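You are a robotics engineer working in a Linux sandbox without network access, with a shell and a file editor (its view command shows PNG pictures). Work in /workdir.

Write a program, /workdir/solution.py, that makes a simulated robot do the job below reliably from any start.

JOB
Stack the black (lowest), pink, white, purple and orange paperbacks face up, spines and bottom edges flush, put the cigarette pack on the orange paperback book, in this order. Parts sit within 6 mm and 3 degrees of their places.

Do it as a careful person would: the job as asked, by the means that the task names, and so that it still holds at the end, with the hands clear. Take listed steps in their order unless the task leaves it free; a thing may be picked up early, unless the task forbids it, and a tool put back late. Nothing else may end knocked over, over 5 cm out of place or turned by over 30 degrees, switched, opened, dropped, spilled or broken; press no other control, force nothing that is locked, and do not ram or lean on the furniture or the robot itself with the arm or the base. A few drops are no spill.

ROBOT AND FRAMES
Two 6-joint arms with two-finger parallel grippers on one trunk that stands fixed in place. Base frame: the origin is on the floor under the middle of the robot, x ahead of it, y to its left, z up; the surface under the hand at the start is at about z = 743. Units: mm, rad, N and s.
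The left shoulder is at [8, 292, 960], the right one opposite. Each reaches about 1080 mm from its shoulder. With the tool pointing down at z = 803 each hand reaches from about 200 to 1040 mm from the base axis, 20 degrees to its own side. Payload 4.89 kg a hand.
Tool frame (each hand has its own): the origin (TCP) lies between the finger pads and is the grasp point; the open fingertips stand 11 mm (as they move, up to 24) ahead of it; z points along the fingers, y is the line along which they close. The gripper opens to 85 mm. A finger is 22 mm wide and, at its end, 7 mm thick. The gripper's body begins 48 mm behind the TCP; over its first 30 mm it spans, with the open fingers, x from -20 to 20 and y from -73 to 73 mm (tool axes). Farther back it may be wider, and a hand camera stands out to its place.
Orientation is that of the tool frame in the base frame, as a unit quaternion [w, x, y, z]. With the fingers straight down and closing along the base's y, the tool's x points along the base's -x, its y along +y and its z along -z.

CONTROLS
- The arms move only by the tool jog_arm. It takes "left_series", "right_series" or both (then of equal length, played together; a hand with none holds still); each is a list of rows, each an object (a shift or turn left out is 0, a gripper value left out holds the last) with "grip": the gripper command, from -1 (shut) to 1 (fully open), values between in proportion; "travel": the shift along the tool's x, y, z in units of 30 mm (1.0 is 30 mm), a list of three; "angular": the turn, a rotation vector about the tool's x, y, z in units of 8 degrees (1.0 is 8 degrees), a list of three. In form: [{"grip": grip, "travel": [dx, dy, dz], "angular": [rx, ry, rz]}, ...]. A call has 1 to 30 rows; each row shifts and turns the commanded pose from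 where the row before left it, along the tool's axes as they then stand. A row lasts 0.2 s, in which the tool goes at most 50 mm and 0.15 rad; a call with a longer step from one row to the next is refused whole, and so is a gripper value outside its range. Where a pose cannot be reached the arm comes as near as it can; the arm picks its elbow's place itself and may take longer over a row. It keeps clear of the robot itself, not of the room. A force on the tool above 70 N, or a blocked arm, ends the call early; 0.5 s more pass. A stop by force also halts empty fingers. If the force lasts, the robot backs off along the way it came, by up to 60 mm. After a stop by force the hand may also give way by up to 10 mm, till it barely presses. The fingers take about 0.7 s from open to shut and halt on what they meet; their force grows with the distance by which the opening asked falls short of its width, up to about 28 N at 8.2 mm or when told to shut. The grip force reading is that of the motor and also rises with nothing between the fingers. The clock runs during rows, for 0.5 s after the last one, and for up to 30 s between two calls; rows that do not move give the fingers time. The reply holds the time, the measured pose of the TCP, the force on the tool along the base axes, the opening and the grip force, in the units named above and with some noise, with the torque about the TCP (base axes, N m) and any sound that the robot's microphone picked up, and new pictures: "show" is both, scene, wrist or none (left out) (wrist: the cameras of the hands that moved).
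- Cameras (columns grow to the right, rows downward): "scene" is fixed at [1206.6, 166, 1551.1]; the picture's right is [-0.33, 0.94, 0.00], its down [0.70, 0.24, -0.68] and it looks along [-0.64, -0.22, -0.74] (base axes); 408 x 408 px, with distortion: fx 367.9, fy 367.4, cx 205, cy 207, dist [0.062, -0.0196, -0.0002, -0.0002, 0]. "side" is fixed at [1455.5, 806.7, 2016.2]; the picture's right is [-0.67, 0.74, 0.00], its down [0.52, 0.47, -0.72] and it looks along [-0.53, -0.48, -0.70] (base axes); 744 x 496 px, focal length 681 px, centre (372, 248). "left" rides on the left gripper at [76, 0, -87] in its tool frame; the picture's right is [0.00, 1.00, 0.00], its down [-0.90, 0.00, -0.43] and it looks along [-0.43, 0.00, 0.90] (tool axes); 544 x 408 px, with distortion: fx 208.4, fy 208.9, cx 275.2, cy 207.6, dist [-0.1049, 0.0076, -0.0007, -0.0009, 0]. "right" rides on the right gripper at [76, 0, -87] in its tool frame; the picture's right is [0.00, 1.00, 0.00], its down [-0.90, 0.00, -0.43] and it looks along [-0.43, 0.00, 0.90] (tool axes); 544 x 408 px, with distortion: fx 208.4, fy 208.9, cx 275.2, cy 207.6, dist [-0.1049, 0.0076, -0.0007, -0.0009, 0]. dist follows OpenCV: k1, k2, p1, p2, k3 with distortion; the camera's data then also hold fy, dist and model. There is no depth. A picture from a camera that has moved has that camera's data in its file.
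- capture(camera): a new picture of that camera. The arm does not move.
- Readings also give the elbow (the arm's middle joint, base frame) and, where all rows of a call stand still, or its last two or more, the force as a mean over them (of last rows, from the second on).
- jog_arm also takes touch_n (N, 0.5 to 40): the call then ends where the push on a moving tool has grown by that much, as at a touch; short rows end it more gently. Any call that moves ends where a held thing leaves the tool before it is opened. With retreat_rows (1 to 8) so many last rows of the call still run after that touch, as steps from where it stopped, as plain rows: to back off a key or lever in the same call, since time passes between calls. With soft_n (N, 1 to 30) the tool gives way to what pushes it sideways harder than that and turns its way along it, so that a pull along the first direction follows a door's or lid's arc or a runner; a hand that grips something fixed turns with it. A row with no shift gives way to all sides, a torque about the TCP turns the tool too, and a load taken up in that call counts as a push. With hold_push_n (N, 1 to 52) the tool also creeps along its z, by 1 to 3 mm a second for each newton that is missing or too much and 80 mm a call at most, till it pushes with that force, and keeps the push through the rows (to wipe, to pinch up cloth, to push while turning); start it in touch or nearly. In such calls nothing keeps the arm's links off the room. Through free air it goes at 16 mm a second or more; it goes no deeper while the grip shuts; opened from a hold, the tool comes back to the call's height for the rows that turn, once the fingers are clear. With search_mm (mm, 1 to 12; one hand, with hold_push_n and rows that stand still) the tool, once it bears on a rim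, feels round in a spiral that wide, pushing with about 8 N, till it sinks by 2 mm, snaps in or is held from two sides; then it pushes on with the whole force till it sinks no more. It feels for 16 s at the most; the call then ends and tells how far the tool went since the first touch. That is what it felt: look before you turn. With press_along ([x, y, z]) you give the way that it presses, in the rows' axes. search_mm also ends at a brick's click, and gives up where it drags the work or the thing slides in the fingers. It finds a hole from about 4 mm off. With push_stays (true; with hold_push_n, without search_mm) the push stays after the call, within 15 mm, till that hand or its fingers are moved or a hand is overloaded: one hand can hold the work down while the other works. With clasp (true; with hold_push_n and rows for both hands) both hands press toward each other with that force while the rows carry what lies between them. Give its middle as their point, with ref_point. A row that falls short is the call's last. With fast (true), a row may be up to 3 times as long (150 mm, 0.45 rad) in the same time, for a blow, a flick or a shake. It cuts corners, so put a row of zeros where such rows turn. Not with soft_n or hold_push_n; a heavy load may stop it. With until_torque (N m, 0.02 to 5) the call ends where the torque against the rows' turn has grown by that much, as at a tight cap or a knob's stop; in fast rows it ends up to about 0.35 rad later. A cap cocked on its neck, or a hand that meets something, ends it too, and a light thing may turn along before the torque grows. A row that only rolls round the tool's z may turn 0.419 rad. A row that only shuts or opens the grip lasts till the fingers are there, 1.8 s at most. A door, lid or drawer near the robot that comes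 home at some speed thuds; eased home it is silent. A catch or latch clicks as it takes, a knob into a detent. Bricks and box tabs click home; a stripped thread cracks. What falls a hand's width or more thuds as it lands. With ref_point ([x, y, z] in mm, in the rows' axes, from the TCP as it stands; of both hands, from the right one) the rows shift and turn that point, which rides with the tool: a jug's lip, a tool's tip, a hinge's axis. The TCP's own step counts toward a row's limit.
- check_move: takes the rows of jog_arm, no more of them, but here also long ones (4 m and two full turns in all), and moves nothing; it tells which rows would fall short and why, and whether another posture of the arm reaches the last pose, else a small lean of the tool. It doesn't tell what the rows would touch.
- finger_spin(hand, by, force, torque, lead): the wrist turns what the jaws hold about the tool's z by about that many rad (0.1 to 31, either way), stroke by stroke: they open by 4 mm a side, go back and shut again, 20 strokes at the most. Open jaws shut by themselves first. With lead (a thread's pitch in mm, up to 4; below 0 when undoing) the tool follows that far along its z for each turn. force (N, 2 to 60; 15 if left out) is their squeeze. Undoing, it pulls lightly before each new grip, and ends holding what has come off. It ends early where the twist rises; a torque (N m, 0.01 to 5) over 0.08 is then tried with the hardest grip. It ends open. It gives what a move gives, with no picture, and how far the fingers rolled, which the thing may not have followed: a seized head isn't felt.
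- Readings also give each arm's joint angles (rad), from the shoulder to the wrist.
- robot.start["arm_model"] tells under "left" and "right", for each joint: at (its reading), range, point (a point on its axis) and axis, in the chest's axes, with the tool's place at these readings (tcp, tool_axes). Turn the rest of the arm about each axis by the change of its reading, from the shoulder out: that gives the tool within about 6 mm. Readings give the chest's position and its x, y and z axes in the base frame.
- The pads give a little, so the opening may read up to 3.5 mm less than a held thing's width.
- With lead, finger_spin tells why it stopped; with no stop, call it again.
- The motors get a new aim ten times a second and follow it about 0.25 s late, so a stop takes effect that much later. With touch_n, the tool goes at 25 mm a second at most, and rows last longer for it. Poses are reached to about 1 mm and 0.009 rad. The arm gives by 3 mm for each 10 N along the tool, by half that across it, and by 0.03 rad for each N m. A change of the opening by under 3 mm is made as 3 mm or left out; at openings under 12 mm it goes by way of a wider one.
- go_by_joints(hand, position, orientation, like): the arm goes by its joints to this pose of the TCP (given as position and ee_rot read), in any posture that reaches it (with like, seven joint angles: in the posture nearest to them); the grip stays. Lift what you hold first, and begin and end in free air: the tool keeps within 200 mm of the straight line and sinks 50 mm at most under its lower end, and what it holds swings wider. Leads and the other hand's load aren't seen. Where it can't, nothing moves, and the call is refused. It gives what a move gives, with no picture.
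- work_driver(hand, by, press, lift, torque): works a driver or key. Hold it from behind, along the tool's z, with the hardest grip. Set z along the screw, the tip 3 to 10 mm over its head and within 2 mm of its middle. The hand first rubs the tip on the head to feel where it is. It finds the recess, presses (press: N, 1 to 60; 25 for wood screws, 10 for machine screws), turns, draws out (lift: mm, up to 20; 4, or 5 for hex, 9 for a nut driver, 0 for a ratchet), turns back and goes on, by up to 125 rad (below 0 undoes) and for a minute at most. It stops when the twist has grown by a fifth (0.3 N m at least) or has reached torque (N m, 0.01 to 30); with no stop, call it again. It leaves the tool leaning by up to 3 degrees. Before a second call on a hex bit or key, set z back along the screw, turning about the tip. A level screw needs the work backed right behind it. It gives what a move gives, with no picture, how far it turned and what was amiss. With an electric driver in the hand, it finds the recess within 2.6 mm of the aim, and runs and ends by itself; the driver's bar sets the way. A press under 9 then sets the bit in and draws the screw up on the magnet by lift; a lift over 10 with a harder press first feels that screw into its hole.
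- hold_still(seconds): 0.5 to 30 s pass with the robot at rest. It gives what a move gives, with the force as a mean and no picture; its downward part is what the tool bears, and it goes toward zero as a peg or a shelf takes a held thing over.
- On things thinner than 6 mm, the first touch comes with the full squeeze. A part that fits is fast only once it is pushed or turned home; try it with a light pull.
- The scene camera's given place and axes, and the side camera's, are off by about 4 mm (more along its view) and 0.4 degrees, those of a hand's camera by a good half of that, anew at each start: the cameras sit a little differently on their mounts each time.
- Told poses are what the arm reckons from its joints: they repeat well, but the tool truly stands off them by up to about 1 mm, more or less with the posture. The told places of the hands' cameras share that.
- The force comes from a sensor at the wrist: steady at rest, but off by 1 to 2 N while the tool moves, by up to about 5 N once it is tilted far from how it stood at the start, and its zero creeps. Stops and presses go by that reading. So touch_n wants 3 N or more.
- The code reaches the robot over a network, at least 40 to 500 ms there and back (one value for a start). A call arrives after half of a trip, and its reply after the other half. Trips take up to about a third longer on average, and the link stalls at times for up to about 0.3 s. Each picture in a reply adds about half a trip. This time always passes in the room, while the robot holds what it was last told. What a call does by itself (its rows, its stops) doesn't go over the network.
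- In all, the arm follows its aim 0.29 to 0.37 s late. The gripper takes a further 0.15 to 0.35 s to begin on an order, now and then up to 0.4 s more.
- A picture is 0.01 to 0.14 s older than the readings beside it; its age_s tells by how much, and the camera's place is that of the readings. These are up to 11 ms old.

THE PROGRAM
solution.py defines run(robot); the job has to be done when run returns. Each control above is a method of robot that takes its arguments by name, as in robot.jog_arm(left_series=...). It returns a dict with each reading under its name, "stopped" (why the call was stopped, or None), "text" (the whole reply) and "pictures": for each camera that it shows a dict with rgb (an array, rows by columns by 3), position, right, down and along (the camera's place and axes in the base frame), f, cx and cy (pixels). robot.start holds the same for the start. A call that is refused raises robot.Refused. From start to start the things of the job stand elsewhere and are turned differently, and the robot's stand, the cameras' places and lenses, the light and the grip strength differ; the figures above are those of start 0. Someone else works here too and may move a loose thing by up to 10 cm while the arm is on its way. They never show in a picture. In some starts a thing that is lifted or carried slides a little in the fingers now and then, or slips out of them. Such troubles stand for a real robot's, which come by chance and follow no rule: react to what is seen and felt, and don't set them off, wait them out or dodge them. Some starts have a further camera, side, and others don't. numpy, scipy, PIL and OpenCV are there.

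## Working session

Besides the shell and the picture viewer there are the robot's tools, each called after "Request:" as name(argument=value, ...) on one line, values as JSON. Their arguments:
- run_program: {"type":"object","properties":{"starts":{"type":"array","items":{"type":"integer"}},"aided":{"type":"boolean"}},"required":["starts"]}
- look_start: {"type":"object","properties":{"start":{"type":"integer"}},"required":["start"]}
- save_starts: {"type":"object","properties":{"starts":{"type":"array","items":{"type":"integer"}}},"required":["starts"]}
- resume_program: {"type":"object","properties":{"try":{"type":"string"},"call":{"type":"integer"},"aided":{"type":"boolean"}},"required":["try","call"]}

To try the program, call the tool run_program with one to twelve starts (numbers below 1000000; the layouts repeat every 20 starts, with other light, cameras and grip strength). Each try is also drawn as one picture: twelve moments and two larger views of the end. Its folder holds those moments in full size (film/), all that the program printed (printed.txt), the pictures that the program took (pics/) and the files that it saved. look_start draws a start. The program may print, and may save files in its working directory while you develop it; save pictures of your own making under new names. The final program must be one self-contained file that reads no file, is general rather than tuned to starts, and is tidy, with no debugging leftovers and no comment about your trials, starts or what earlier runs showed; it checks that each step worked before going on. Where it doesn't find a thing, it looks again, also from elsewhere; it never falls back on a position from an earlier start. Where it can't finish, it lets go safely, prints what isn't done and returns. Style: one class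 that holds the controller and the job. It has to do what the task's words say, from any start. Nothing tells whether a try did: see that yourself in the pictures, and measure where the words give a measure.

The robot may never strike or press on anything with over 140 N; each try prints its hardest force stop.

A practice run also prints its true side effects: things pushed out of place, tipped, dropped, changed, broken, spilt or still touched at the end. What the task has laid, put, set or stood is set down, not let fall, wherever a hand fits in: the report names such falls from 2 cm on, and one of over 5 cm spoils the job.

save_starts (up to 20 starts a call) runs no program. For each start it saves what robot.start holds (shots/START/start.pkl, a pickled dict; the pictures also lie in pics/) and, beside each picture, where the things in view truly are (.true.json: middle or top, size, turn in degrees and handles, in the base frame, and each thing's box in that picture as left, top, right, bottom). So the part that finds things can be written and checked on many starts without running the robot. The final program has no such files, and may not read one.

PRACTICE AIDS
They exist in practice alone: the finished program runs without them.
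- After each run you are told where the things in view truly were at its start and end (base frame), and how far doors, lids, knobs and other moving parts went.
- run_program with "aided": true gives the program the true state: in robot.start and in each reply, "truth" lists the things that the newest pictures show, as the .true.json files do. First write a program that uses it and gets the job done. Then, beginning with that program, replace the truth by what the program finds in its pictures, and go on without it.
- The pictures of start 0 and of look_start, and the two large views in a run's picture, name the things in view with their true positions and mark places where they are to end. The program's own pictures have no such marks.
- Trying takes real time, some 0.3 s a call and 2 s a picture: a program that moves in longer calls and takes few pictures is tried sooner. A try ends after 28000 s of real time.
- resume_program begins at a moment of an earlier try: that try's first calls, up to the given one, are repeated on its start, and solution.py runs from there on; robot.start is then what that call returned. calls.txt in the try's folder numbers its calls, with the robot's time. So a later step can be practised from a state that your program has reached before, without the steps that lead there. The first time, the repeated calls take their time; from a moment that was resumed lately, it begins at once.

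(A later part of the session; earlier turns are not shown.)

```bash
cd /workdir/runs && grep -v "hold (" 016_start207/log.txt | grep -B9 -A6 "TRUTH" | cut -c1-200; echo ------; grep -v "hold (" 016_start203/log.txt | grep -B3 -A12 "close_in False purple cov 0.00" | cut -c1-200; echo; grep -h -E "LOST|travel failed|STOP|SOUND|TEXT" 016_start2*/log.txt | grep -v "h1.2\|h22.1\|h31.1\|h43.1\|h63.1" | cut -c1-160 | sed 's/^ *[0-9]* *[0-9]* *//' | sort | uniq -c | sort -rn | head -20
```

```text
  41   124 PLAN black -> black None 2.6s
  45   136      see True black (809.2 -184.6 132.8) lv0.0 true (809 -185 133) z748 tilt 0 cov 1.00 [48, 37, 62] d[-1.1 -1.8  2.3  0.1] z20.9 tilt 0.0 moved 2.4
  45   136 PLAN pink -> pink ('push', "('right', np.int64(1))", '(673.5 -58.4 132.5)') 0.8s
  49   145      see True pink (619.6 -131.0 132.3) lv0.0 true (621 -132 132) z745 tilt 0 cov 0.98 [60, 62] d[-0.9  0.3 -0.6 -0.2] z8.5 tilt 0.1 moved 1.6
  51   155       follow True {'touch_n': 5} {'right': (array([ 0. ,  0.2, -0.3]), array([ 0. , -0.2,  0.1]), array([222.3,   0. ]))}
  53   161       follow True {'touch_n': 12} {'right': (array([-0.7,  0.5,  0.2]), array([-0.6, -0.8,  1.2]), array([222.5,   0. ]))}
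  58   166      see True pink (677.2 -63.7 132.2) lv0.0 true (679 -64 132) z745 tilt 0 cov 1.00 [43, 60, 63] d[ 3.7 -5.3 -0.  -0.2] z9.0 tilt 0.3 moved 7.0
  58   166 PLAN pink -> pink ('stack', '0', '(813.9 -180.1 132.8)') 0.3s
  63   176      see True pink (678.6 -64.3 132.2) lv0.0 true (679 -64 132) z745 tilt 0 cov 0.94 [45, 47, 58] d[ 1.4 -0.6  0.3 -0. ] z9.3 tilt 0.1 moved 1.6
  64   183   !! TRUTH moved white pap [ 19. -42.   0.] yaw 1.0 since call 63
  68   186    close_in True pink cov 0.63 [30, 22] d[ 0.1 -0.2 -0.7  0. ] z8.6 tilt 0.3
  69   190       follow True {'touch_n': 5} {'left': (array([ 0.1, -0.6, -0.6]), array([ 0.4, -0.2,  0.6]), array([132.2,   2.5])), 'right': (array([-0.1, -0.2,  0.1]), array([0.4, 0.5, 0.7]), array([
  77   200      see False white (479.2 -51.8 157.6) lv0.0 true (479 -51 158) z746 tilt 0 cov 0.64 [25] d[ 0.  -0.  -0.1  0. ] z10.7 tilt 0.3 moved 49.7
  77   200      searched ['white 1']
  81   207    stack_unmoved True cov 0.85 [35, 50] d[-1.2  0.9 -2.  -0.1] z18.9 tilt 1.1
  81   207    centre_for [0. 0. 0.] cov 0.71 [8, 5, 43] d[ 0.2  0.4 -1.2  0.1] z38.6 tilt 0.9
------
 108   236   in_place white True off 3.1 [ 0.2  1.5 -0.8]
 108   236 PLAN purple -> purple ('stack', '0', '(790.2 -109.8 152.1)') 0.8s
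 112   243      see True purple (564.0 211.3 90.9) lv0.0 true (565 211 91) z748 tilt 0 cov 1.00 [59, 65, 64] d[ 0.1 -0.2  0.5  0.1] z20.5 tilt 0.3 moved 0.5
 115   247    close_in False purple cov 0.00 [] d[0. 0. 0. 0.] z20.5 tilt 0.0
 115   247 PLAN purple -> purple ('stack', '0', '(790.2 -109.8 152.1)') 0.7s
 120   252      see True purple (615.9 143.3 91.2) lv0.0 true (617 143 91) z748 tilt 0 cov 1.00 [58, 66, 66] d[-0.7 -0.2 -0.3  0.1] z20.7 tilt 0.2 moved 86.2
 120   252      searched ['purple 1']
 120   252    hover False purple
 120   252    close_in False purple cov 1.00 [10, 13] d[ 0.2 -0.1  0.6  0.3] z21.3 tilt 0.3
 120   252 PLAN purple -> purple ('stack', '0', '(790.2 -109.8 152.1)') 0.7s
 124   258      see True purple (615.9 143.6 91.3) lv0.0 true (617 143 91) z748 tilt 0 cov 0.98 [57, 64, 64] d[-0.   0.3 -0.2  0.1] z20.5 tilt 0.2 moved 0.5
 127   262    close_in True purple cov 0.88 [50, 23] d[0.5 0.1 0.7 0. ] z21.2 tilt 0.2
 128   266       follow True {'touch_n': 5} {'left': (array([ 0.4,  0.1, -0.1]), array([-0.1, -0.1,  0.8]), array([91.3,  2.5])), 'right': (array([ 0.1,  0.4, -0.2]), array([-0.8,  1. , -0.1]), array(
 135   273      searched ['orange 0']
 142   285    stack_unmoved True cov 0.90 [31, 26] d[-1.  -0.6  0.4  0.3] z42.9 tilt 0.8
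 142   285    centre_for [0. 0. 0.] cov 0.52 [13, 22] d[-2.  -0.9  2.9  0.7] z74.6 tilt 1.9

      3 STOP stopped in row 7 (left hand): the force on the tool changed by as much as was asked; the commanded p
      2 STOP stopped in row 7 (right hand): the force on the tool changed by as much as was asked; the commanded 
      1 travel failed {'right': array([ 0.3, -0.6,  0.4,  0. ,  0. ])}
      1 travel failed {'left': array([ 0.7,  0.2, -0.5, -0. ,  0. ])}
      1 travel failed {'left': array([ 0.3, -0.6, -0.5,  0. , -0. ]), 'right': array([-0.9, -0.6,  0. , -0. ,  0. ])}
      1 travel failed {'left': array([ 0.2,  0.7, -0.6, -0. , -0. ]), 'right': array([-0.3, -0. , -0.4,  0. , -0. ])}
      1 travel failed {'left': array([ 0.2,  0.4, -0.5, -0. , -0. ]), 'right': array([-0.6, -0.5, -0.6, -0. ,  0. ])}
      1 travel failed {'left': array([ 0.1,  0.7, -0.1,  0. ,  0. ]), 'right': array([-0.2,  0.7, -0.5, -0. ,  0. ])}
      1 TEXT left hand out of reach, approached as far as the arm can: row 2 (row 2: joint 3 at its end (1 is at the shoulder); short by 20.0 mm and 0.
      1 TEXT left hand out of reach, approached as far as the arm can: row 1 (row 1: joint 3 at its end (1 is at the shoulder); short by 8.0 mm and 0.0
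      1 TEXT left hand out of reach, approached as far as the arm can: row 1 (row 1: joint 3 at its end (1 is at the shoulder); short by 11.0 mm and 0.
      1 STOP stopped in row 4 (right hand): the force on the tool changed by as much as was asked; the commanded 
```

```bash
cd /workdir/dev && wc -l p_*.py prints.txt && cat build.sh && cat p_head.py
```

```text
   624 p_ctrl.py
   568 p_ctrl_v1.py
   597 p_ctrl_v2.py
    98 p_debug.py
    70 p_head.py
   383 p_plan.py
   289 p_plan_v2.py
   233 p_vision.py
    55 prints.txt
  2917 total
#!/bin/bash
cd /workdir/dev
python3 - "$1" <<'P'
import sys
head=open('p_head.py').read(); i=head.index('\n\ndef wrap')
s=head[:i]+'\n'+open('prints.txt').read()+head[i:].rstrip('\n')+'\n\n\n'+open('p_vision.py').read()+open('p_plan.py').read()+open('p_ctrl.py').read()
if sys.argv[1]=='debug': s+=open('p_debug.py').read()
open('../solution.py','w').write(s)
compile(s,'solution.py','exec'); print(len(s.split('\n')),'lines')
P
"""Stacks five paperbacks flush in a given order and lays a cigarette pack on top.

The books are wider than a gripper opens, so both hands clasp a book between their open fingers. A thing that
lies on another, or out of reach, is first pushed along the table by one of its edges. All things are found by
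their print, and every step is planned anew from what the cameras show.
"""
import base64
import zlib
from itertools import combinations
from types import SimpleNamespace

import cv2
import numpy as np
from scipy.optimize import least_squares
from scipy.sparse import coo_matrix
from scipy.sparse.csgraph import dijkstra
from scipy.spatial import ConvexHull
from scipy.spatial.transform import Rotation

# Lengths are in mm, angles in rad and forces in N. Levels and tip heights count from the table top.
BOOKS = ("black", "pink", "white", "purple", "orange")
PACK = "pack"
ORDER = BOOKS + (PACK,)
SIZES = {"black": (140, 232, 20.9), "pink": (140, 219, 9.0), "white": (142, 218, 12.0),
         "purple": (120, 186, 20.0), "orange": (111, 178, 15.9), PACK: (46, 86, 21.0)}
TABLE_Z = 743.0
RIM = (312, 345)  # inner and outer radius of the round table's wooden rim
BASES = {"left": np.array([60.0, 420.0]), "right": np.array([60.0, -420.0])}
REACH = (330, 910)  # of an upright tool, from its arm's base
TOOL_LENGTH = 242
FINGER = 22  # width of a finger
FINGER_GAP = 6  # between the fingers and a book's edge as they go down
PACK_GRASP = -4  # along the pack from its middle, which keeps the fingers off the lid
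PACK_OPENING = 64
PACK_LEAD = 3  # of the pack's middle toward its lid, so that its body lies centred on the book
QUARTER = np.pi / 2
CAMERAS = ("left", "right", "scene")
WORK_DEPTH = 620  # the hands stay this near the round table's middle, clear of what else stands on the long table
HOVER = 130  # height of the fingertips on free moves
TIP_CLEARANCE = 1.2  # between clasping fingertips and what the book lies on
CLASP_LEAN = np.radians(2.5)  # outward, so that the fingertips' inner edges bear on a book's lower half
SQUEEZE = 28
CLASP_STIFFNESS = 3.3  # N for each mm that a hand is told to go into a book's edge
PUSH_FACE = 7  # the least height of an edge that pushing fingers need
PUSH_SHAPES = [(0, 0), (0.2, 0), (-0.2, 0), (0, 0.0025), (0, -0.0025), (-0.2, 0.004), (0.2, -0.004)]  # slant, turn a mm
PUSH_LENGTHS = np.arange(0, 320, 15)
HANDY = np.array([620, 0])  # where both hands work with ease
MAX_STEPS = 45
SURVEY = [  # x, y, z and heading in degrees, of the left and the right hand
    ((560, 250, 1050, 180), (560, -270, 1050, 180)),
    ((700, 130, 1000, 90), (700, -190, 1000, 270)),
    ((600, 200, 1000, 30), (600, -220, 1000, 330)),
    ((520, 330, 1000, 250), (520, -380, 1000, 110)),
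    ((820, 230, 960, 150), (820, -260, 960, 210)),
]


def wrap(angle):
    return (angle + np.pi) % (2 * np.pi) - np.pi


def unit(angle):
    return np.stack([np.cos(angle), np.sin(angle)], axis=-1)


def turn_z(angle):
    c, s = np.cos(angle), np.sin(angle)
    return np.array([[c, -s, 0], [s, c, 0], [0, 0, 1]])
```

```bash
cd /workdir/dev && cat p_ctrl.py
```

```text
# ---------------------------------------------------------------- hand geometry
# A stance is [x, y, z of the TCP, heading of the tool's x, lean of the wrist toward that heading].


def tool_axes(heading, lean):
    return turn_z(heading) @ np.diag([1, -1, -1]) @ Rotation.from_rotvec([0, -lean, 0]).as_matrix()


def tips_ahead(opening):
    """How far the fingertips stand ahead of the TCP."""
    return 24 - 13 * ((opening - 10) / 75) ** 2


def tip_stance(point, height, heading, lean=0.0, opening=85, edge=0.0):
    """The stance with the lowest fingertip edge at a height and the tips' point at tool x = edge over a point."""
    tip = [*point[:2], TABLE_Z + height + (FINGER / 2 - edge) * np.sin(lean)]
    return np.array([*(tip - tool_axes(heading, lean) @ [edge, 0, tips_ahead(opening)]), heading, lean])


def clasp_stances(centre, half, height):
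    """Both hands facing each other, their fingers' inner edges half a span from a centre [x, y, heading]."""
    return {hand: tip_stance(centre[:2] + half * unit(centre[2] + outward), height, centre[2] + outward,
                             CLASP_LEAN, edge=-FINGER / 2) for hand, outward in (("left", 0), ("right", np.pi))}


def clasp_centre(spot, side):
    return np.array([spot[0], spot[1], QUARTER + wrap(spot[2] + (side - 1) * QUARTER)])


def blend(starts, ends, shares):
    """Stances on the way from starts to ends; two hands go round each other rather than across."""
    paths = {hand: starts[hand] + np.outer(shares, ends[hand] - starts[hand]) for hand in ends}
    if len(ends) == 2:
        spans = [stances["left"][:2] - stances["right"][:2] for stances in (starts, ends)]
        length = np.interp(shares, [0, 1], [np.linalg.norm(span) for span in spans])
        angle = np.interp(shares, [0, 1], [np.arctan2(-span[0], span[1]) for span in spans]) + QUARTER
        middle, arm = (paths["left"][:, :2] + paths["right"][:, :2]) / 2, unit(angle) * length[:, None] / 2
        paths["left"][:, :2], paths["right"][:, :2] = middle + arm, middle - arm
    return paths


def easy_heading(hand, point):
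    """The heading at a point that leaves the wrist the most room to turn either way."""
    outward = point[:2] - BASES[hand]
    return np.pi + np.arctan2(outward[1], outward[0]) + 0.17 * np.sign(BASES[hand][1])


def turned_short(change):
    return np.array([change[0], change[1], wrap(change[2])])


def carrying_way(start, end, half_x, half_y, others):
    """The stops (centre, tip height) of a straight way for a load of half sizes, low over what lies beneath."""
    legs = int(max(np.linalg.norm(end[:2] - start[:2]) / 130, abs(end[2] - start[2]) / np.radians(20))) + 1
    heights = []
    for leg in range(legs):
        swept = boxes(start + np.outer((leg + np.linspace(0, 1, 6)) / legs, end - start), half_x, half_y)
        tops = [thing.top for thing in others.values() if np.isfinite(thing.top) and gap(swept, thing.box).min() < 25]
        heights.append(max(tops + [21]) + 11)
    return [(start + (end - start) * leg / legs, max(heights[max(leg - 1, 0):leg + 1])) for leg in range(legs + 1)]


def spot_of(pose):
    return pose[[0, 1, 5]]


def offset(name, spot, other):
    """How far the worst corner of a thing lies from where it would at another spot."""
    return np.linalg.norm(corners(name, spot) - corners(name, other), axis=1).max()


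# ---------------------------------------------------------------- the job


class BookStacker:
    """Drives both arms, keeps track of the things on the table and builds the stack."""

    def __init__(self, robot):
        self.robot = robot
        self.reading = robot.start
        self.models = {name: make_model(name) for name in SIZES}
        self.mounts = {camera: np.zeros(6) for camera in CAMERAS}
        self.layout, self.area, self.stack = {}, None, []
        self.aims = {hand: self.measured(hand) for hand in BASES}
        self.stances = {hand: np.array([0, 0, 0, np.pi, 0]) for hand in BASES}
        self.openings = {hand: None for hand in BASES}
        self.placings = {name: 0 for name in SIZES}
        self.doubted = None
        self.sync()

    # ------------------------------------------------------------ moving

    def measured(self, hand):
        w, x, y, z = self.reading[hand + "_ee_rot"]
        return np.array(self.reading[hand + "_position"], float), Rotation.from_quat([x, y, z, w]).as_matrix()

    def measured_stance(self, hand):
        position, axes = self.measured(hand)
        heading = self.stances[hand][3]
        return np.array([*position, heading + wrap(np.arctan2(axes[1, 0], axes[0, 0]) - heading), np.arcsin(-axes[2, 0])])

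    def force(self, hand):
        return np.array(self.reading[hand + "_force"], float)

    def sync(self):
        """Takes the measured poses as the start of the next rows; small turns of the tool are mostly tracking error."""
        for hand in BASES:
            position, axes = self.measured(hand)
            stray = Rotation.from_matrix(axes @ self.aims[hand][1].T)
            share = 1.0 if stray.magnitude() > 0.011 else 0.15
            self.aims[hand] = position, Rotation.from_rotvec(share * stray.as_rotvec()).as_matrix() @ self.aims[hand][1]
            self.stances[hand] = self.measured_stance(hand)

    def move(self, targets, pace=35, turn=0.12, rest=0, **options):
        """One move of the hands to stances, at pace mm and turn rad a row; tells whether it ran to its end."""
        change = np.array([targets[hand] - self.stances[hand] for hand in targets])
        count = int(max(np.linalg.norm(change[:, :3], axis=1).max() / pace, abs(change[:, 3:]).sum(axis=1).max() / turn)) + 1
        while True:
            paths = blend(self.stances, targets, np.linspace(0, 1, count + 1))
            if max(np.linalg.norm(np.diff(path[:, :3], axis=0), axis=1).max() for path in paths.values()) <= pace:
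                break
            count += 1
        return self.follow({hand: path[1:] for hand, path in paths.items()}, rest, **options)

    def follow(self, paths, rest=0, **options):
        """Takes the hands through stances, one a row; tells whether they ran to the end."""
        series = {}
        for hand, path in paths.items():
            rows = []
            for stance in path:
                (position, axes), self.aims[hand] = self.aims[hand], (stance[:3], tool_axes(*stance[3:]))
                turn = Rotation.from_matrix(axes.T @ self.aims[hand][1]).as_rotvec(degrees=True)
                rows.append({"travel": (axes.T @ (stance[:3] - position) / 30).tolist(), "angular": (turn / 8).tolist()})
            series[hand + "_series"] = rows + [{}] * rest
            self.stances[hand] = path[-1].copy()
        for first in range(0, len(rows) + rest, 30):
            self.reading = self.robot.jog_arm(**{key: rows[first:first + 30] for key, rows in series.items()}, **options)
            if self.reading["stopped"]:
                self.sync()
                return False
        return True

    def travel(self, targets, tolerance=3.0, pace=35):
        """Moves through free air until the hands are at their stances; tells whether they got there."""
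        for _ in range(3):
            self.sync()
            self.move(targets, pace=pace, rest=1)
            errors = np.array([self.measured_stance(hand) - targets[hand] for hand in targets])
            if np.linalg.norm(errors[:, :3], axis=1).max() < tolerance and abs(errors[:, 3:]).max() < 0.015:
                return True
        return False

    def rise(self):
        """Brings low hands straight up to where they clear everything."""
        self.sync()
        height = TABLE_Z + HOVER + tips_ahead(85)
        low = {hand: np.array([*stance[:2], height, *stance[3:]])
               for hand, stance in self.stances.items() if stance[2] < height - 5}
        if low:
            self.travel(low, tolerance=8, pace=20)

    def set_opening(self, hand, opening):
        if self.openings[hand] != opening:
            self.reading = self.robot.jog_arm(**{hand + "_series": [{"grip": opening / 42.5 - 1}] + [{}] * 3})
            self.openings[hand] = opening

    def parked(self, hand):
        side = np.sign(BASES[hand][1])
        return np.array([470, 350 * side, TABLE_Z + 230, np.pi - 0.6 * side, 0])

    def with_other_parked(self, hand, stance):
        return {other: stance if other == hand else self.parked(other) for other in BASES}

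    # ------------------------------------------------------------ looking

    def take_pictures(self, names=CAMERAS):
        views = [make_view(name, self.robot.capture(camera=name)["pictures"][name]) for name in names]
        return [(view, self.mounts[view.name]) for view in views]

    def record(self, name, pose, sightings=()):
        """Enters a seen pose into the layout, as lying flat on the table or on another thing, or as leaning."""
        thickness, spot = SIZES[name][2], spot_of(pose)
        level, tilt = pose[2] - TABLE_Z - thickness, np.hypot(*pose[3:5])
        beneath = [thing for other, thing in without(self.layout, name).items()
                   if other in SIZES and level > thing.level + 2 and gap(outline(name, spot), thing.box) < 4]
        support = max([thing.top for thing in beneath if gap(boxes(spot, 0, 0), thing.box) < -3], default=0)
        if all(thing.top <= support and not thing.leaning for thing in beneath):
            flat = abs(level - support) < 8
        else:
            flat = abs(level - support) < 3.5 and tilt < np.radians(6 if name == PACK else 1.5)
        if flat:
            pose, level, tilt = np.array([*pose[:2], TABLE_Z + support + thickness, 0, 0, pose[5]]), support, 0
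            pose = fit(pose, sightings, 0.01) if sightings else pose
        self.layout[name] = SimpleNamespace(
            pose=pose, spot=spot_of(pose), box=outline(name, spot_of(pose)), level=level,
            top=level + thickness + tilt * SIZES[name][1] / 2, leaning=not flat, fixed=False)

    def expect(self, name, spot, level):
        """Enters where a thing that was just moved should be, until it is seen."""
        self.record(name, np.array([spot[0], spot[1], TABLE_Z + level + SIZES[name][2], 0, 0, spot[2]]))

    def locate(self, name, cameras):
        """A thing's pose and sightings, near where it was or else anywhere in the pictures; None if it is not seen."""
        model, thing = self.models[name], self.layout[name]
        pose, sightings = track(model, cameras, thing.pose)
        if coverage(model, sightings) > 0.4:
            return pose, sightings
        if things_on(name, self.layout):
            return None
        pose = discover(model, cameras, sorted({round(thing.pose[2]), round(TABLE_Z + SIZES[name][2])}))
        pose, sightings = (None, []) if pose is None else track(model, cameras, pose)
        return (pose, sightings) if sightings else None

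    def look(self, target=None, held=None):
        """Updates the target and all things that have moved from new pictures; tells whether the target was seen."""
        cameras = self.take_pictures()
        covered = [name for name in self.stack if things_on(name, without(self.layout, held, PACK))]
        found = {name: self.locate(name, cameras) for name in SIZES if name != held and name not in covered}
        for name in sorted(filter(found.get, found), key=lambda name: found[name][0][2] - SIZES[name][2]):
            (pose, sightings), thing = found[name], self.layout[name]
            moved = offset(name, spot_of(fit(thing.pose, sightings, 0.01)), thing.spot)
            if name == target or moved > (8 if name in self.stack else 4):
                self.stack = [other for other in self.stack if other != name]
                self.record(name, pose, sightings)
        return found.get(target) is not None

    def go_to_survey_stop(self, stop):
        self.rise()
        self.travel({hand: np.array([x, y, z, np.radians(heading), 0]) for hand, (x, y, z, heading) in zip(BASES, stop)})

    def find(self, name):
        """Looks for a thing from where the hands are, then from one survey stop after another.

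        Tells whether the first look was enough.
        """
        if self.look(name):
            return True
        for stop in SURVEY:
            self.go_to_survey_stop(stop)
            if self.look(name):
                return False
        raise RuntimeError(f"the {self.title(name)} is not to be seen")

    def survey(self):
        """Finds the table and all things, and calibrates the cameras on them."""
        cameras, poses, table = [], {}, None
        for count, stop in enumerate(SURVEY, 1):
            self.go_to_survey_stop(stop)
            fresh = self.take_pictures()
            cameras += fresh
            table = find_table(cameras)
            for name, model in self.models.items():
                if name not in poses:
                    pose = discover(model, fresh, [TABLE_Z + SIZES[name][2]])
                    if pose is not None:
                        poses[name] = pose
            if count >= 3 and table is not None and len(poses) == len(SIZES):
                break
        else:
            missing = [self.title(name) for name in SIZES if name not in poses] or ["table"]
            raise RuntimeError("not found: " + ", ".join(missing))
        things = []
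        for name, pose in poses.items():
            alone = all(gap(outline(name, spot_of(pose)), outline(other, spot_of(poses[other]))) > -15
                        for other in SIZES if other != name)
            pose = np.array([*pose[:2], TABLE_Z + SIZES[name][2], 0, 0, pose[5]]) if alone else pose
            things.append((pose, alone, sightings_apart(self.models[name], cameras, pose)))
        self.mounts, fitted = calibrate(things)
        poses = dict(zip(poses, fitted))
        cameras = [(view, self.mounts[view.name]) for view, _ in cameras]
        found = {name: track(model, cameras, poses[name]) for name, model in self.models.items()}
        for name in sorted(found, key=lambda name: found[name][0][2] - SIZES[name][2]):
            self.record(name, *found[name])
        self.area = work_area(table, self.layout)
        self.add_obstacle(boxes(np.array([table[0], table[1] + WORK_DEPTH + 500, 0]), 1000, 500), np.inf)

    def add_obstacle(self, box, top):
        self.layout[f"obstacle {len(self.layout)}"] = SimpleNamespace(box=box, level=0, top=top, leaning=False, fixed=True)

    def hover(self, name, stances_over):
        """Brings the hands over a thing and looks at it; tells whether it is still as planned for.

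        stances_over(spot, height) gives the hands' stances with the fingertips at a height.
        """
        planned, stack = self.layout[name], list(self.stack)
        self.rise()
        self.travel(stances_over(planned.spot, HOVER + planned.level / 2), tolerance=10)
        if not self.find(name):
            return False
        seen = self.layout[name]
        return (offset(name, seen.spot, planned.spot) < 9 and abs(seen.level - planned.level) < 4
< truncated lines 294-339 >
...nce(spot, tips, back=FINGER_GAP):
            point = facing(name, spot, side, back + (thing.top - height) * np.tan(lean))
            edge = FINGER / 2 if inward[0] else -FINGER / 2
            return tip_stance(point, tips, first + wrap(spot[2] - way[0, 2]), lean, opening, edge)

        self.set_opening(hand, opening)
        if not self.hover(name, lambda spot, tips: self.with_other_parked(hand, stance(spot, tips))):
            return
        spots = way + np.outer(np.linspace(1, 0, len(way)), turned_short(self.layout[name].spot - way[0]))
        self.travel({hand: stance(spots[0], max(thing.top, 21) + 24)}, tolerance=1.5, pace=25)
        if not self.descend({hand: stance(spots[0], height)}):
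            return
        self.sync()
        if self.follow({hand: [stance(spot, height, 0) for spot in spots]}, touch_n=12):
            self.expect(name, spots[-1], 0)
        self.sync()
        backward = unit(self.stances[hand][3] + np.pi * inward[0])
        self.move({hand: self.stances[hand] + [*(8 * backward), 1, 0, 0]}, pace=4)
        self.rise()
        self.find(name)

    # ------------------------------------------------------------ carrying books

    def hold(self, grip, centre, height, squeeze=SQUEEZE, pace=14):
        """Moves a clasp to a centre [x, y, heading] and tip height, and notes how the arms gave way, for the next move.

        Gives the largest error that was left. Once the book is no longer held, it does nothing.
        """
        grip.depth += (squeeze - grip.squeeze) / CLASP_STIFFNESS
        grip.centre, grip.height, grip.squeeze = centre, height, squeeze
        targets = clasp_stances(centre + [0, 0, grip.turn], grip.half - grip.depth, height)
        for hand in BASES:
            targets[hand][:3] += turn_z(centre[2]) @ grip.trims[hand]
        grip.held = grip.held and self.move(targets, pace=pace, turn=0.055, rest=2)
        ideal, errors, loads = clasp_stances(centre, grip.half, height), {}, {}
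        for hand in BASES:
            position, axes = self.measured(hand)
            bend = (axes - tool_axes(*ideal[hand][3:])) @ [-FINGER / 2, 0, tips_ahead(85)]
            errors[hand] = turn_z(-centre[2]) @ (position - ideal[hand][:3] + bend)
            loads[hand] = turn_z(-centre[2]) @ (self.force(hand) - grip.unloaded[hand])
        pressing, narrowed = (loads["left"][0] - loads["right"][0]) / 2, errors["right"][0] - errors["left"][0]
        grip.held = grip.held and narrowed < 7 and pressing > 0.3 * squeeze
        if not grip.held:
            return 0.0
        twist = np.mean([self.measured_stance(hand)[3] - ideal[hand][3] for hand in BASES])
        errors["left"][0] = errors["right"][0] = (errors["left"][0] + errors["right"][0]) / 2
        grip.borne = max(load[2] for load in loads.values())
        for hand in BASES:
            grip.trims[hand] = np.clip(grip.trims[hand] - 0.8 * errors[hand], -10, 10)
        grip.turn -= 0.7 * twist
        grip.depth = min(grip.depth + 0.7 * (squeeze - pressing) / CLASP_STIFFNESS, 15)
        return max(abs(error).max() for error in errors.values())

    def convey(self, grip, end):
        """Carries the clasped book to a centre, low over what lies on the way."""
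        (start, height), *stops = carrying_way(grip.centre, end, grip.half + FINGER, grip.across,
                                               without(self.layout, grip.name))
        if grip.height < height - 2:
            self.hold(grip, start, height, pace=8)
        for centre, height in stops if (start != end).any() else ():
            self.hold(grip, centre, height)

    def clasp(self, name, side):
        """Lowers the fingers beside a book and squeezes it; gives the state of the clasp, or None."""
        half, across = SIZES[name][side % 2] / 2, SIZES[name][1 - side % 2] / 2
        for hand in BASES:
            self.set_opening(hand, 85)

        def stances(spot, height):
            return clasp_stances(clasp_centre(spot, side), half + FINGER_GAP, height)

        if not self.close_in(name, stances):
            return None
        thing = self.layout[name]
        height = thing.level + TIP_CLEARANCE
        if not self.descend(stances(thing.spot, height)):
            return None
        grip = SimpleNamespace(name=name, side=side, half=half, across=across, held=True, squeeze=0, depth=0.0, turn=0.0,
                               trims={hand: np.zeros(3) for hand in BASES},
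                               unloaded={hand: self.force(hand) for hand in BASES})
        for squeeze in (SQUEEZE / 2, SQUEEZE):
            self.hold(grip, clasp_centre(thing.spot, side), height, squeeze, pace=2)
        return grip

    def let_go(self):
        """Takes both hands outward, off whatever is between them."""
        self.sync()
        self.travel({hand: stance + [*(16 * unit(stance[3])), 1, 0, 0] for hand, stance in self.stances.items()}, pace=4)

    def set_down(self, grip, centre, level, insist):
        """Lowers the clasped book onto a level and eases the fingers off it; tells whether it did.

        Unless told to insist, it keeps hold of a book that comes down on something too early.
        """
        height = level + TIP_CLEARANCE
        for above, pace in ((3, 5), (-0.3, 1.5)):
            for _ in range(4):
                error = self.hold(grip, centre, height + above, pace=pace)
                if not grip.held or (above > 0 and grip.borne > 6 and not insist):
                    return False
                if error < 0.7:
                    break
        for squeeze in (SQUEEZE / 2, 0):
            common = (grip.trims["left"] + grip.trims["right"]) / 2
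            for hand in BASES:
                grip.trims[hand] = common + (grip.trims[hand] - common) * squeeze / grip.squeeze
            self.hold(grip, centre, height, squeeze, pace=1.5)
        self.travel(clasp_stances(centre, grip.half + FINGER_GAP, height + 1), pace=2.5)
        return True

    def stack_is_unmoved(self, cameras):
        top = self.stack[-1]
        pose, sightings = track(self.models[top], cameras, self.layout[top].pose)
        return coverage(self.models[top], sightings) > 0.12 and offset(top, spot_of(pose), self.layout[top].spot) < 7

    def centre_for(self, grip, goal, cameras):
        """The clasp's centre that brings its book to a goal, allowing for it if the book has slid in the fingers."""
        model, centre = self.models[grip.name], clasp_centre(goal, grip.side)
        face = TABLE_Z + grip.height - TIP_CLEARANCE + SIZES[grip.name][2]
        due = np.array([*grip.centre[:2], face, 0, 0, grip.centre[2] - grip.side * QUARTER])
        pose, sightings = track(model, cameras, due)
        slid = clasp_centre(spot_of(pose), grip.side) - grip.centre
        if coverage(model, sightings) < 0.3 or np.linalg.norm(slid[:2]) < 3:
            return centre
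        return centre - turn_z(centre[2] - grip.centre[2]) @ (slid * [1, 1, 0])

    def pause_before(self, grip, goal, level):
        """A centre beside the stack from which the cameras still see its top."""
        pauses = np.array([shifted(clasp_centre(goal, grip.side), along) for along in (-120, 120, -90, 90)])
        costs = clasp_costs(grip.name, pauses - [0, 0, grip.side * QUARTER], level, {})[:, grip.side] + [0, 0, 0.3, 0.3]
        costs += np.linalg.norm(pauses[:, :2] - grip.centre[:2], axis=1) / 1500
        return pauses[np.argmin(costs)] if np.isfinite(costs.min()) else grip.centre

    def free_place(self, grip, wanted):
        """The wanted spot if the clasped book can still be put on the table there, else a near one where it can."""
        others = without(self.layout, grip.name)
        places = np.vstack([wanted, free_spots(grip.name, others, self.area)])
        costs = clasp_costs(grip.name, places, 0, others)[:, grip.side] + strain(room(outline(grip.name, places), others), 8)
        return places[np.argmin(costs + np.linalg.norm(corners(grip.name, places) - corners(grip.name, wanted)[:, None], axis=2).max(0) / 20)]

    def carry(self, name, side, goal, onto_stack):
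        """Carries a book to a spot on the table or on the stack, checking on the way that its place is as planned."""
        origin, stack = self.layout[name].spot, list(self.stack)
        grip = self.clasp(name, side)
        if grip is None:
            return
        lookout, placed = grip.centre, False
        for last_try in (False, False, True):
            self.convey(grip, lookout)
            if not grip.held:
                break
            self.look(held=name)
            if onto_stack and self.stack != stack:
                onto_stack, goal = False, origin
            goal, level = (goal, stack_level(name)) if onto_stack else (self.free_place(grip, goal), 0)
            end = clasp_centre(goal, side)
            if onto_stack:
                self.convey(grip, self.pause_before(grip, goal, level))
                cameras = self.take_pictures()
                if not (last_try or self.stack_is_unmoved(cameras)):
                    continue
                end = self.centre_for(grip, goal, cameras)
            self.convey(grip, end)
            placed = self.set_down(grip, end, level, insist=last_try)
            if placed:
                break
        if placed:
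            self.expect(name, goal, level)
            self.placings[name] += onto_stack
        else:
            self.let_go()
        self.rise()
        self.find(name)

    # ------------------------------------------------------------ the pack

    def pinch_headings(self, hand, start, goal):
        """The hand's headings at taking and at putting the pack that stay farthest from its wrist's limits."""
        middles = [easy_heading(hand, spot) for spot in (start, goal)]
        options = []
        for first in start[2] + QUARTER + np.pi * np.arange(-4, 5):
            for second in first + wrap(goal[2] - start[2]) + np.pi * np.arange(-2, 3):
                strained = max(abs(first - middles[0]), abs(second - middles[1]))
                reversed_end = np.cos(second - first - goal[2] + start[2]) < 0
                options.append((strained > np.radians(168), reversed_end, strained, first, second))
        return min(options)[3:]

    def carry_pack(self, hand, goal, onto_stack):
        """Pinches the pack across its width and sets it on the table or on the stack."""
        planned, width, level = self.layout[PACK].spot, SIZES[PACK][0], stack_level(PACK) * onto_stack
        first, second = self.pinch_headings(hand, planned, goal)
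        goal = shifted(np.array([*shifted(goal, 0, -PACK_LEAD)[:2], planned[2] + second - first]), 0, PACK_LEAD)

        def centre(spot):
            return np.array([*shifted(spot, 0, PACK_GRASP)[:2], first + wrap(spot[2] - planned[2])])

        def stance(middle, height):
            return tip_stance(middle, height, middle[2], opening=width)

        self.set_opening(hand, PACK_OPENING)
        if not self.close_in(PACK, lambda spot, height: self.with_other_parked(hand, stance(centre(spot), height))):
            return
        pack, end = self.layout[PACK], np.array([*centre(goal)[:2], second])
        if not self.descend({hand: stance(centre(pack.spot), pack.level + 3)}):
            return
        self.set_opening(hand, width - 4)
        for middle, height in carrying_way(centre(pack.spot), end, 50, 50, without(self.layout, PACK)):
            if self.pinches_pack(hand):
                self.move({hand: stance(middle, height + 3)}, pace=20)
        if self.pinches_pack(hand):
            self.travel({hand: stance(end, level + 12)}, tolerance=1.0, pace=5)
            self.sync()
            self.move({hand: stance(end, level + 2)}, pace=1.5, touch_n=3)
            self.expect(PACK, goal, level)
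            self.placings[PACK] += onto_stack
        self.set_opening(hand, PACK_OPENING)
        self.rise()
        self.travel({hand: stance(self.stances[hand][[0, 1, 3]], HOVER + level / 2)}, tolerance=10)
        self.find(PACK)

    def pinches_pack(self, hand):
        return self.reading[hand + "_gripper_width"] > SIZES[PACK][0] - 3.7

    # ------------------------------------------------------------ the whole job

    @staticmethod
    def title(name):
        return "cigarette pack" if name == PACK else name + " book"

    def in_place(self, name, goal):
        """Whether a thing lies in the stack as it should; the demand eases a little with each new attempt."""
        thing = self.layout[name]
        goals = [goal, shifted(goal, 0, -2 * PACK_LEAD) + [0, 0, np.pi]] if name == PACK else [goal]
        error = min(max(np.linalg.norm((thing.spot - spot)[:2]) / 2.5, abs(wrap(thing.spot - spot)[2]) / np.radians(1.3))
                    for spot in goals)
        eased = min(1 + 0.25 * max(self.placings[name] - 1, 0), 1.7)
        return not thing.leaning and abs(thing.level - stack_level(name)) < 1 and error < eased

    def take_into_stack(self, name):
        self.stack.append(name)
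        self.layout[name].fixed = True

    def found_stack(self, name):
        """Measures the lowest book from where the others will be measured, and starts the stack if it lies as planned."""
        planned = self.layout[name]
        side = np.argmin(clasp_costs(name, planned.spot, 0, {}))
        self.rise()
        self.travel(clasp_stances(clasp_centre(planned.spot, side), SIZES[name][side % 2] / 2, HOVER), tolerance=10)
        if self.find(name) and not self.layout[name].leaning and offset(name, self.layout[name].spot, planned.spot) < 9:
            self.take_into_stack(name)

    def build(self):
        for _ in range(MAX_STEPS):
            name = ORDER[len(self.stack)]
            goal = flush(name, self.layout[BOOKS[0]].spot)
            if self.stack and self.in_place(name, goal):
                self.take_into_stack(name)
                if name == PACK:
                    return
                continue
            mover, step = next_step(name, self.layout, self.area, goal) or (None, None)
            if mover is None:
                raise RuntimeError(f"there is no way to get the {self.title(name)} to its place")
            if step is None:
                self.found_stack(name)
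            elif step[0] == "push":
                self.push(mover, *step[1], step[2])
            elif mover == PACK:
                self.carry_pack(list(BASES)[step[1]], step[2], onto_stack=step[0] == "stack")
            else:
                self.carry(mover, step[1], step[2], onto_stack=step[0] == "stack")
        raise RuntimeError("too many attempts")

    def run(self):
        try:
            self.survey()
            self.build()
        except (RuntimeError, self.robot.Refused) as trouble:
            undone = [self.title(name) for name in ORDER if name not in self.stack]
            print(f"Stopped: {trouble}. Not in the stack: {', '.join(undone)}.")
        self.rise()
        self.travel({hand: self.parked(hand) for hand in BASES}, tolerance=10)


def run(robot):
    BookStacker(robot).run()
```

```bash
cd /workdir/dev && sed -n 278,345p p_ctrl.py
```

```text
    def add_obstacle(self, box, top):
        self.layout[f"obstacle {len(self.layout)}"] = SimpleNamespace(box=box, level=0, top=top, leaning=False, fixed=True)

    def hover(self, name, stances_over):
        """Brings the hands over a thing and looks at it; tells whether it is still as planned for.

        stances_over(spot, height) gives the hands' stances with the fingertips at a height.
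        """
        planned, stack = self.layout[name], list(self.stack)
        self.rise()
        self.travel(stances_over(planned.spot, HOVER + planned.level / 2), tolerance=10)
        if not self.find(name):
            return False
        seen = self.layout[name]
        return (offset(name, seen.spot, planned.spot) < 9 and abs(seen.level - planned.level) < 4
                and seen.leaning == planned.leaning and self.stack == stack)

    def close_in(self, name, stances_over):
        """Hovers, then goes down to just above the thing for a last look, which may put the step off once."""
        if not self.hover(name, stances_over):
            return False
        seen, model = self.layout[name], self.models[name]
        self.travel(stances_over(seen.spot, max(seen.top, 21) + 24), tolerance=1.0, pace=25)
        pose, sightings = track(model, self.take_pictures(BASES), seen.pose)
        unmoved = coverage(model, sightings) > 0.15 and offset(name, spot_of(pose), seen.spot) < 4
        self.doubted = None if unmoved or self.doubted == name else name
        return self.doubted is None

    def descend(self, targets):
        """Lowers the fingers beside a thing, feeling their way; tells whether nothing was in it.

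        Unless a new look explains what they came down on, its place is avoided from then on.
        """
        self.sync()
        if self.move({hand: stance + [0, 0, 1.5, 0, 0] for hand, stance in targets.items()}, pace=5, touch_n=5):
            self.travel(targets, tolerance=0.8, pace=4)
            return True
        hand, before = max(targets, key=lambda hand: self.force(hand)[2]), dict(self.layout)
        position, axes = self.measured(hand)
        tips = position + axes[:, 2] * tips_ahead(self.openings[hand])
        fingers = boxes(np.array([*tips[:2], self.stances[hand][3]]), 5, self.openings[hand] / 2 + 7)
        self.rise()
        self.look()
        if all(offset(name, before[name].spot, self.layout[name].spot) < 3 for name in SIZES):
            self.add_obstacle(fingers, max(tips[2] - TABLE_Z, 15))
        return False

    # ------------------------------------------------------------ pushing

    def push(self, name, hand, side, way):
        """Slides a thing along a way of spots, with the fingers of one hand behind an edge."""
        thing, opening, edges = self.layout[name], push_opening(name, side), facing(name, way, side)
        beneath = [other.top for key, other in without(self.layout, name).items()
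                   if other.top <= SIZES[name][2] - PUSH_FACE and finger_room(edges, opening, {key: other}, 0).min() < 10]
        height = max(beneath, default=0) + 2.5
        inward, leans, _ = push_posture(hand, edges)
        lean = leans.max() * inward[0]
        middle = easy_heading(hand, edges[0])
        first = middle + wrap(edges[0, 2] + np.pi * inward[0] - middle)

        def stance(spot, tips, back=FINGER_GAP):
            point = facing(name, spot, side, back + (thing.top - height) * np.tan(lean))
            edge = FINGER / 2 if inward[0] else -FINGER / 2
            return tip_stance(point, tips, first + wrap(spot[2] - way[0, 2]), lean, opening, edge)

        self.set_opening(hand, opening)
        if not self.hover(name, lambda spot, tips: self.with_other_parked(hand, stance(spot, tips))):
```

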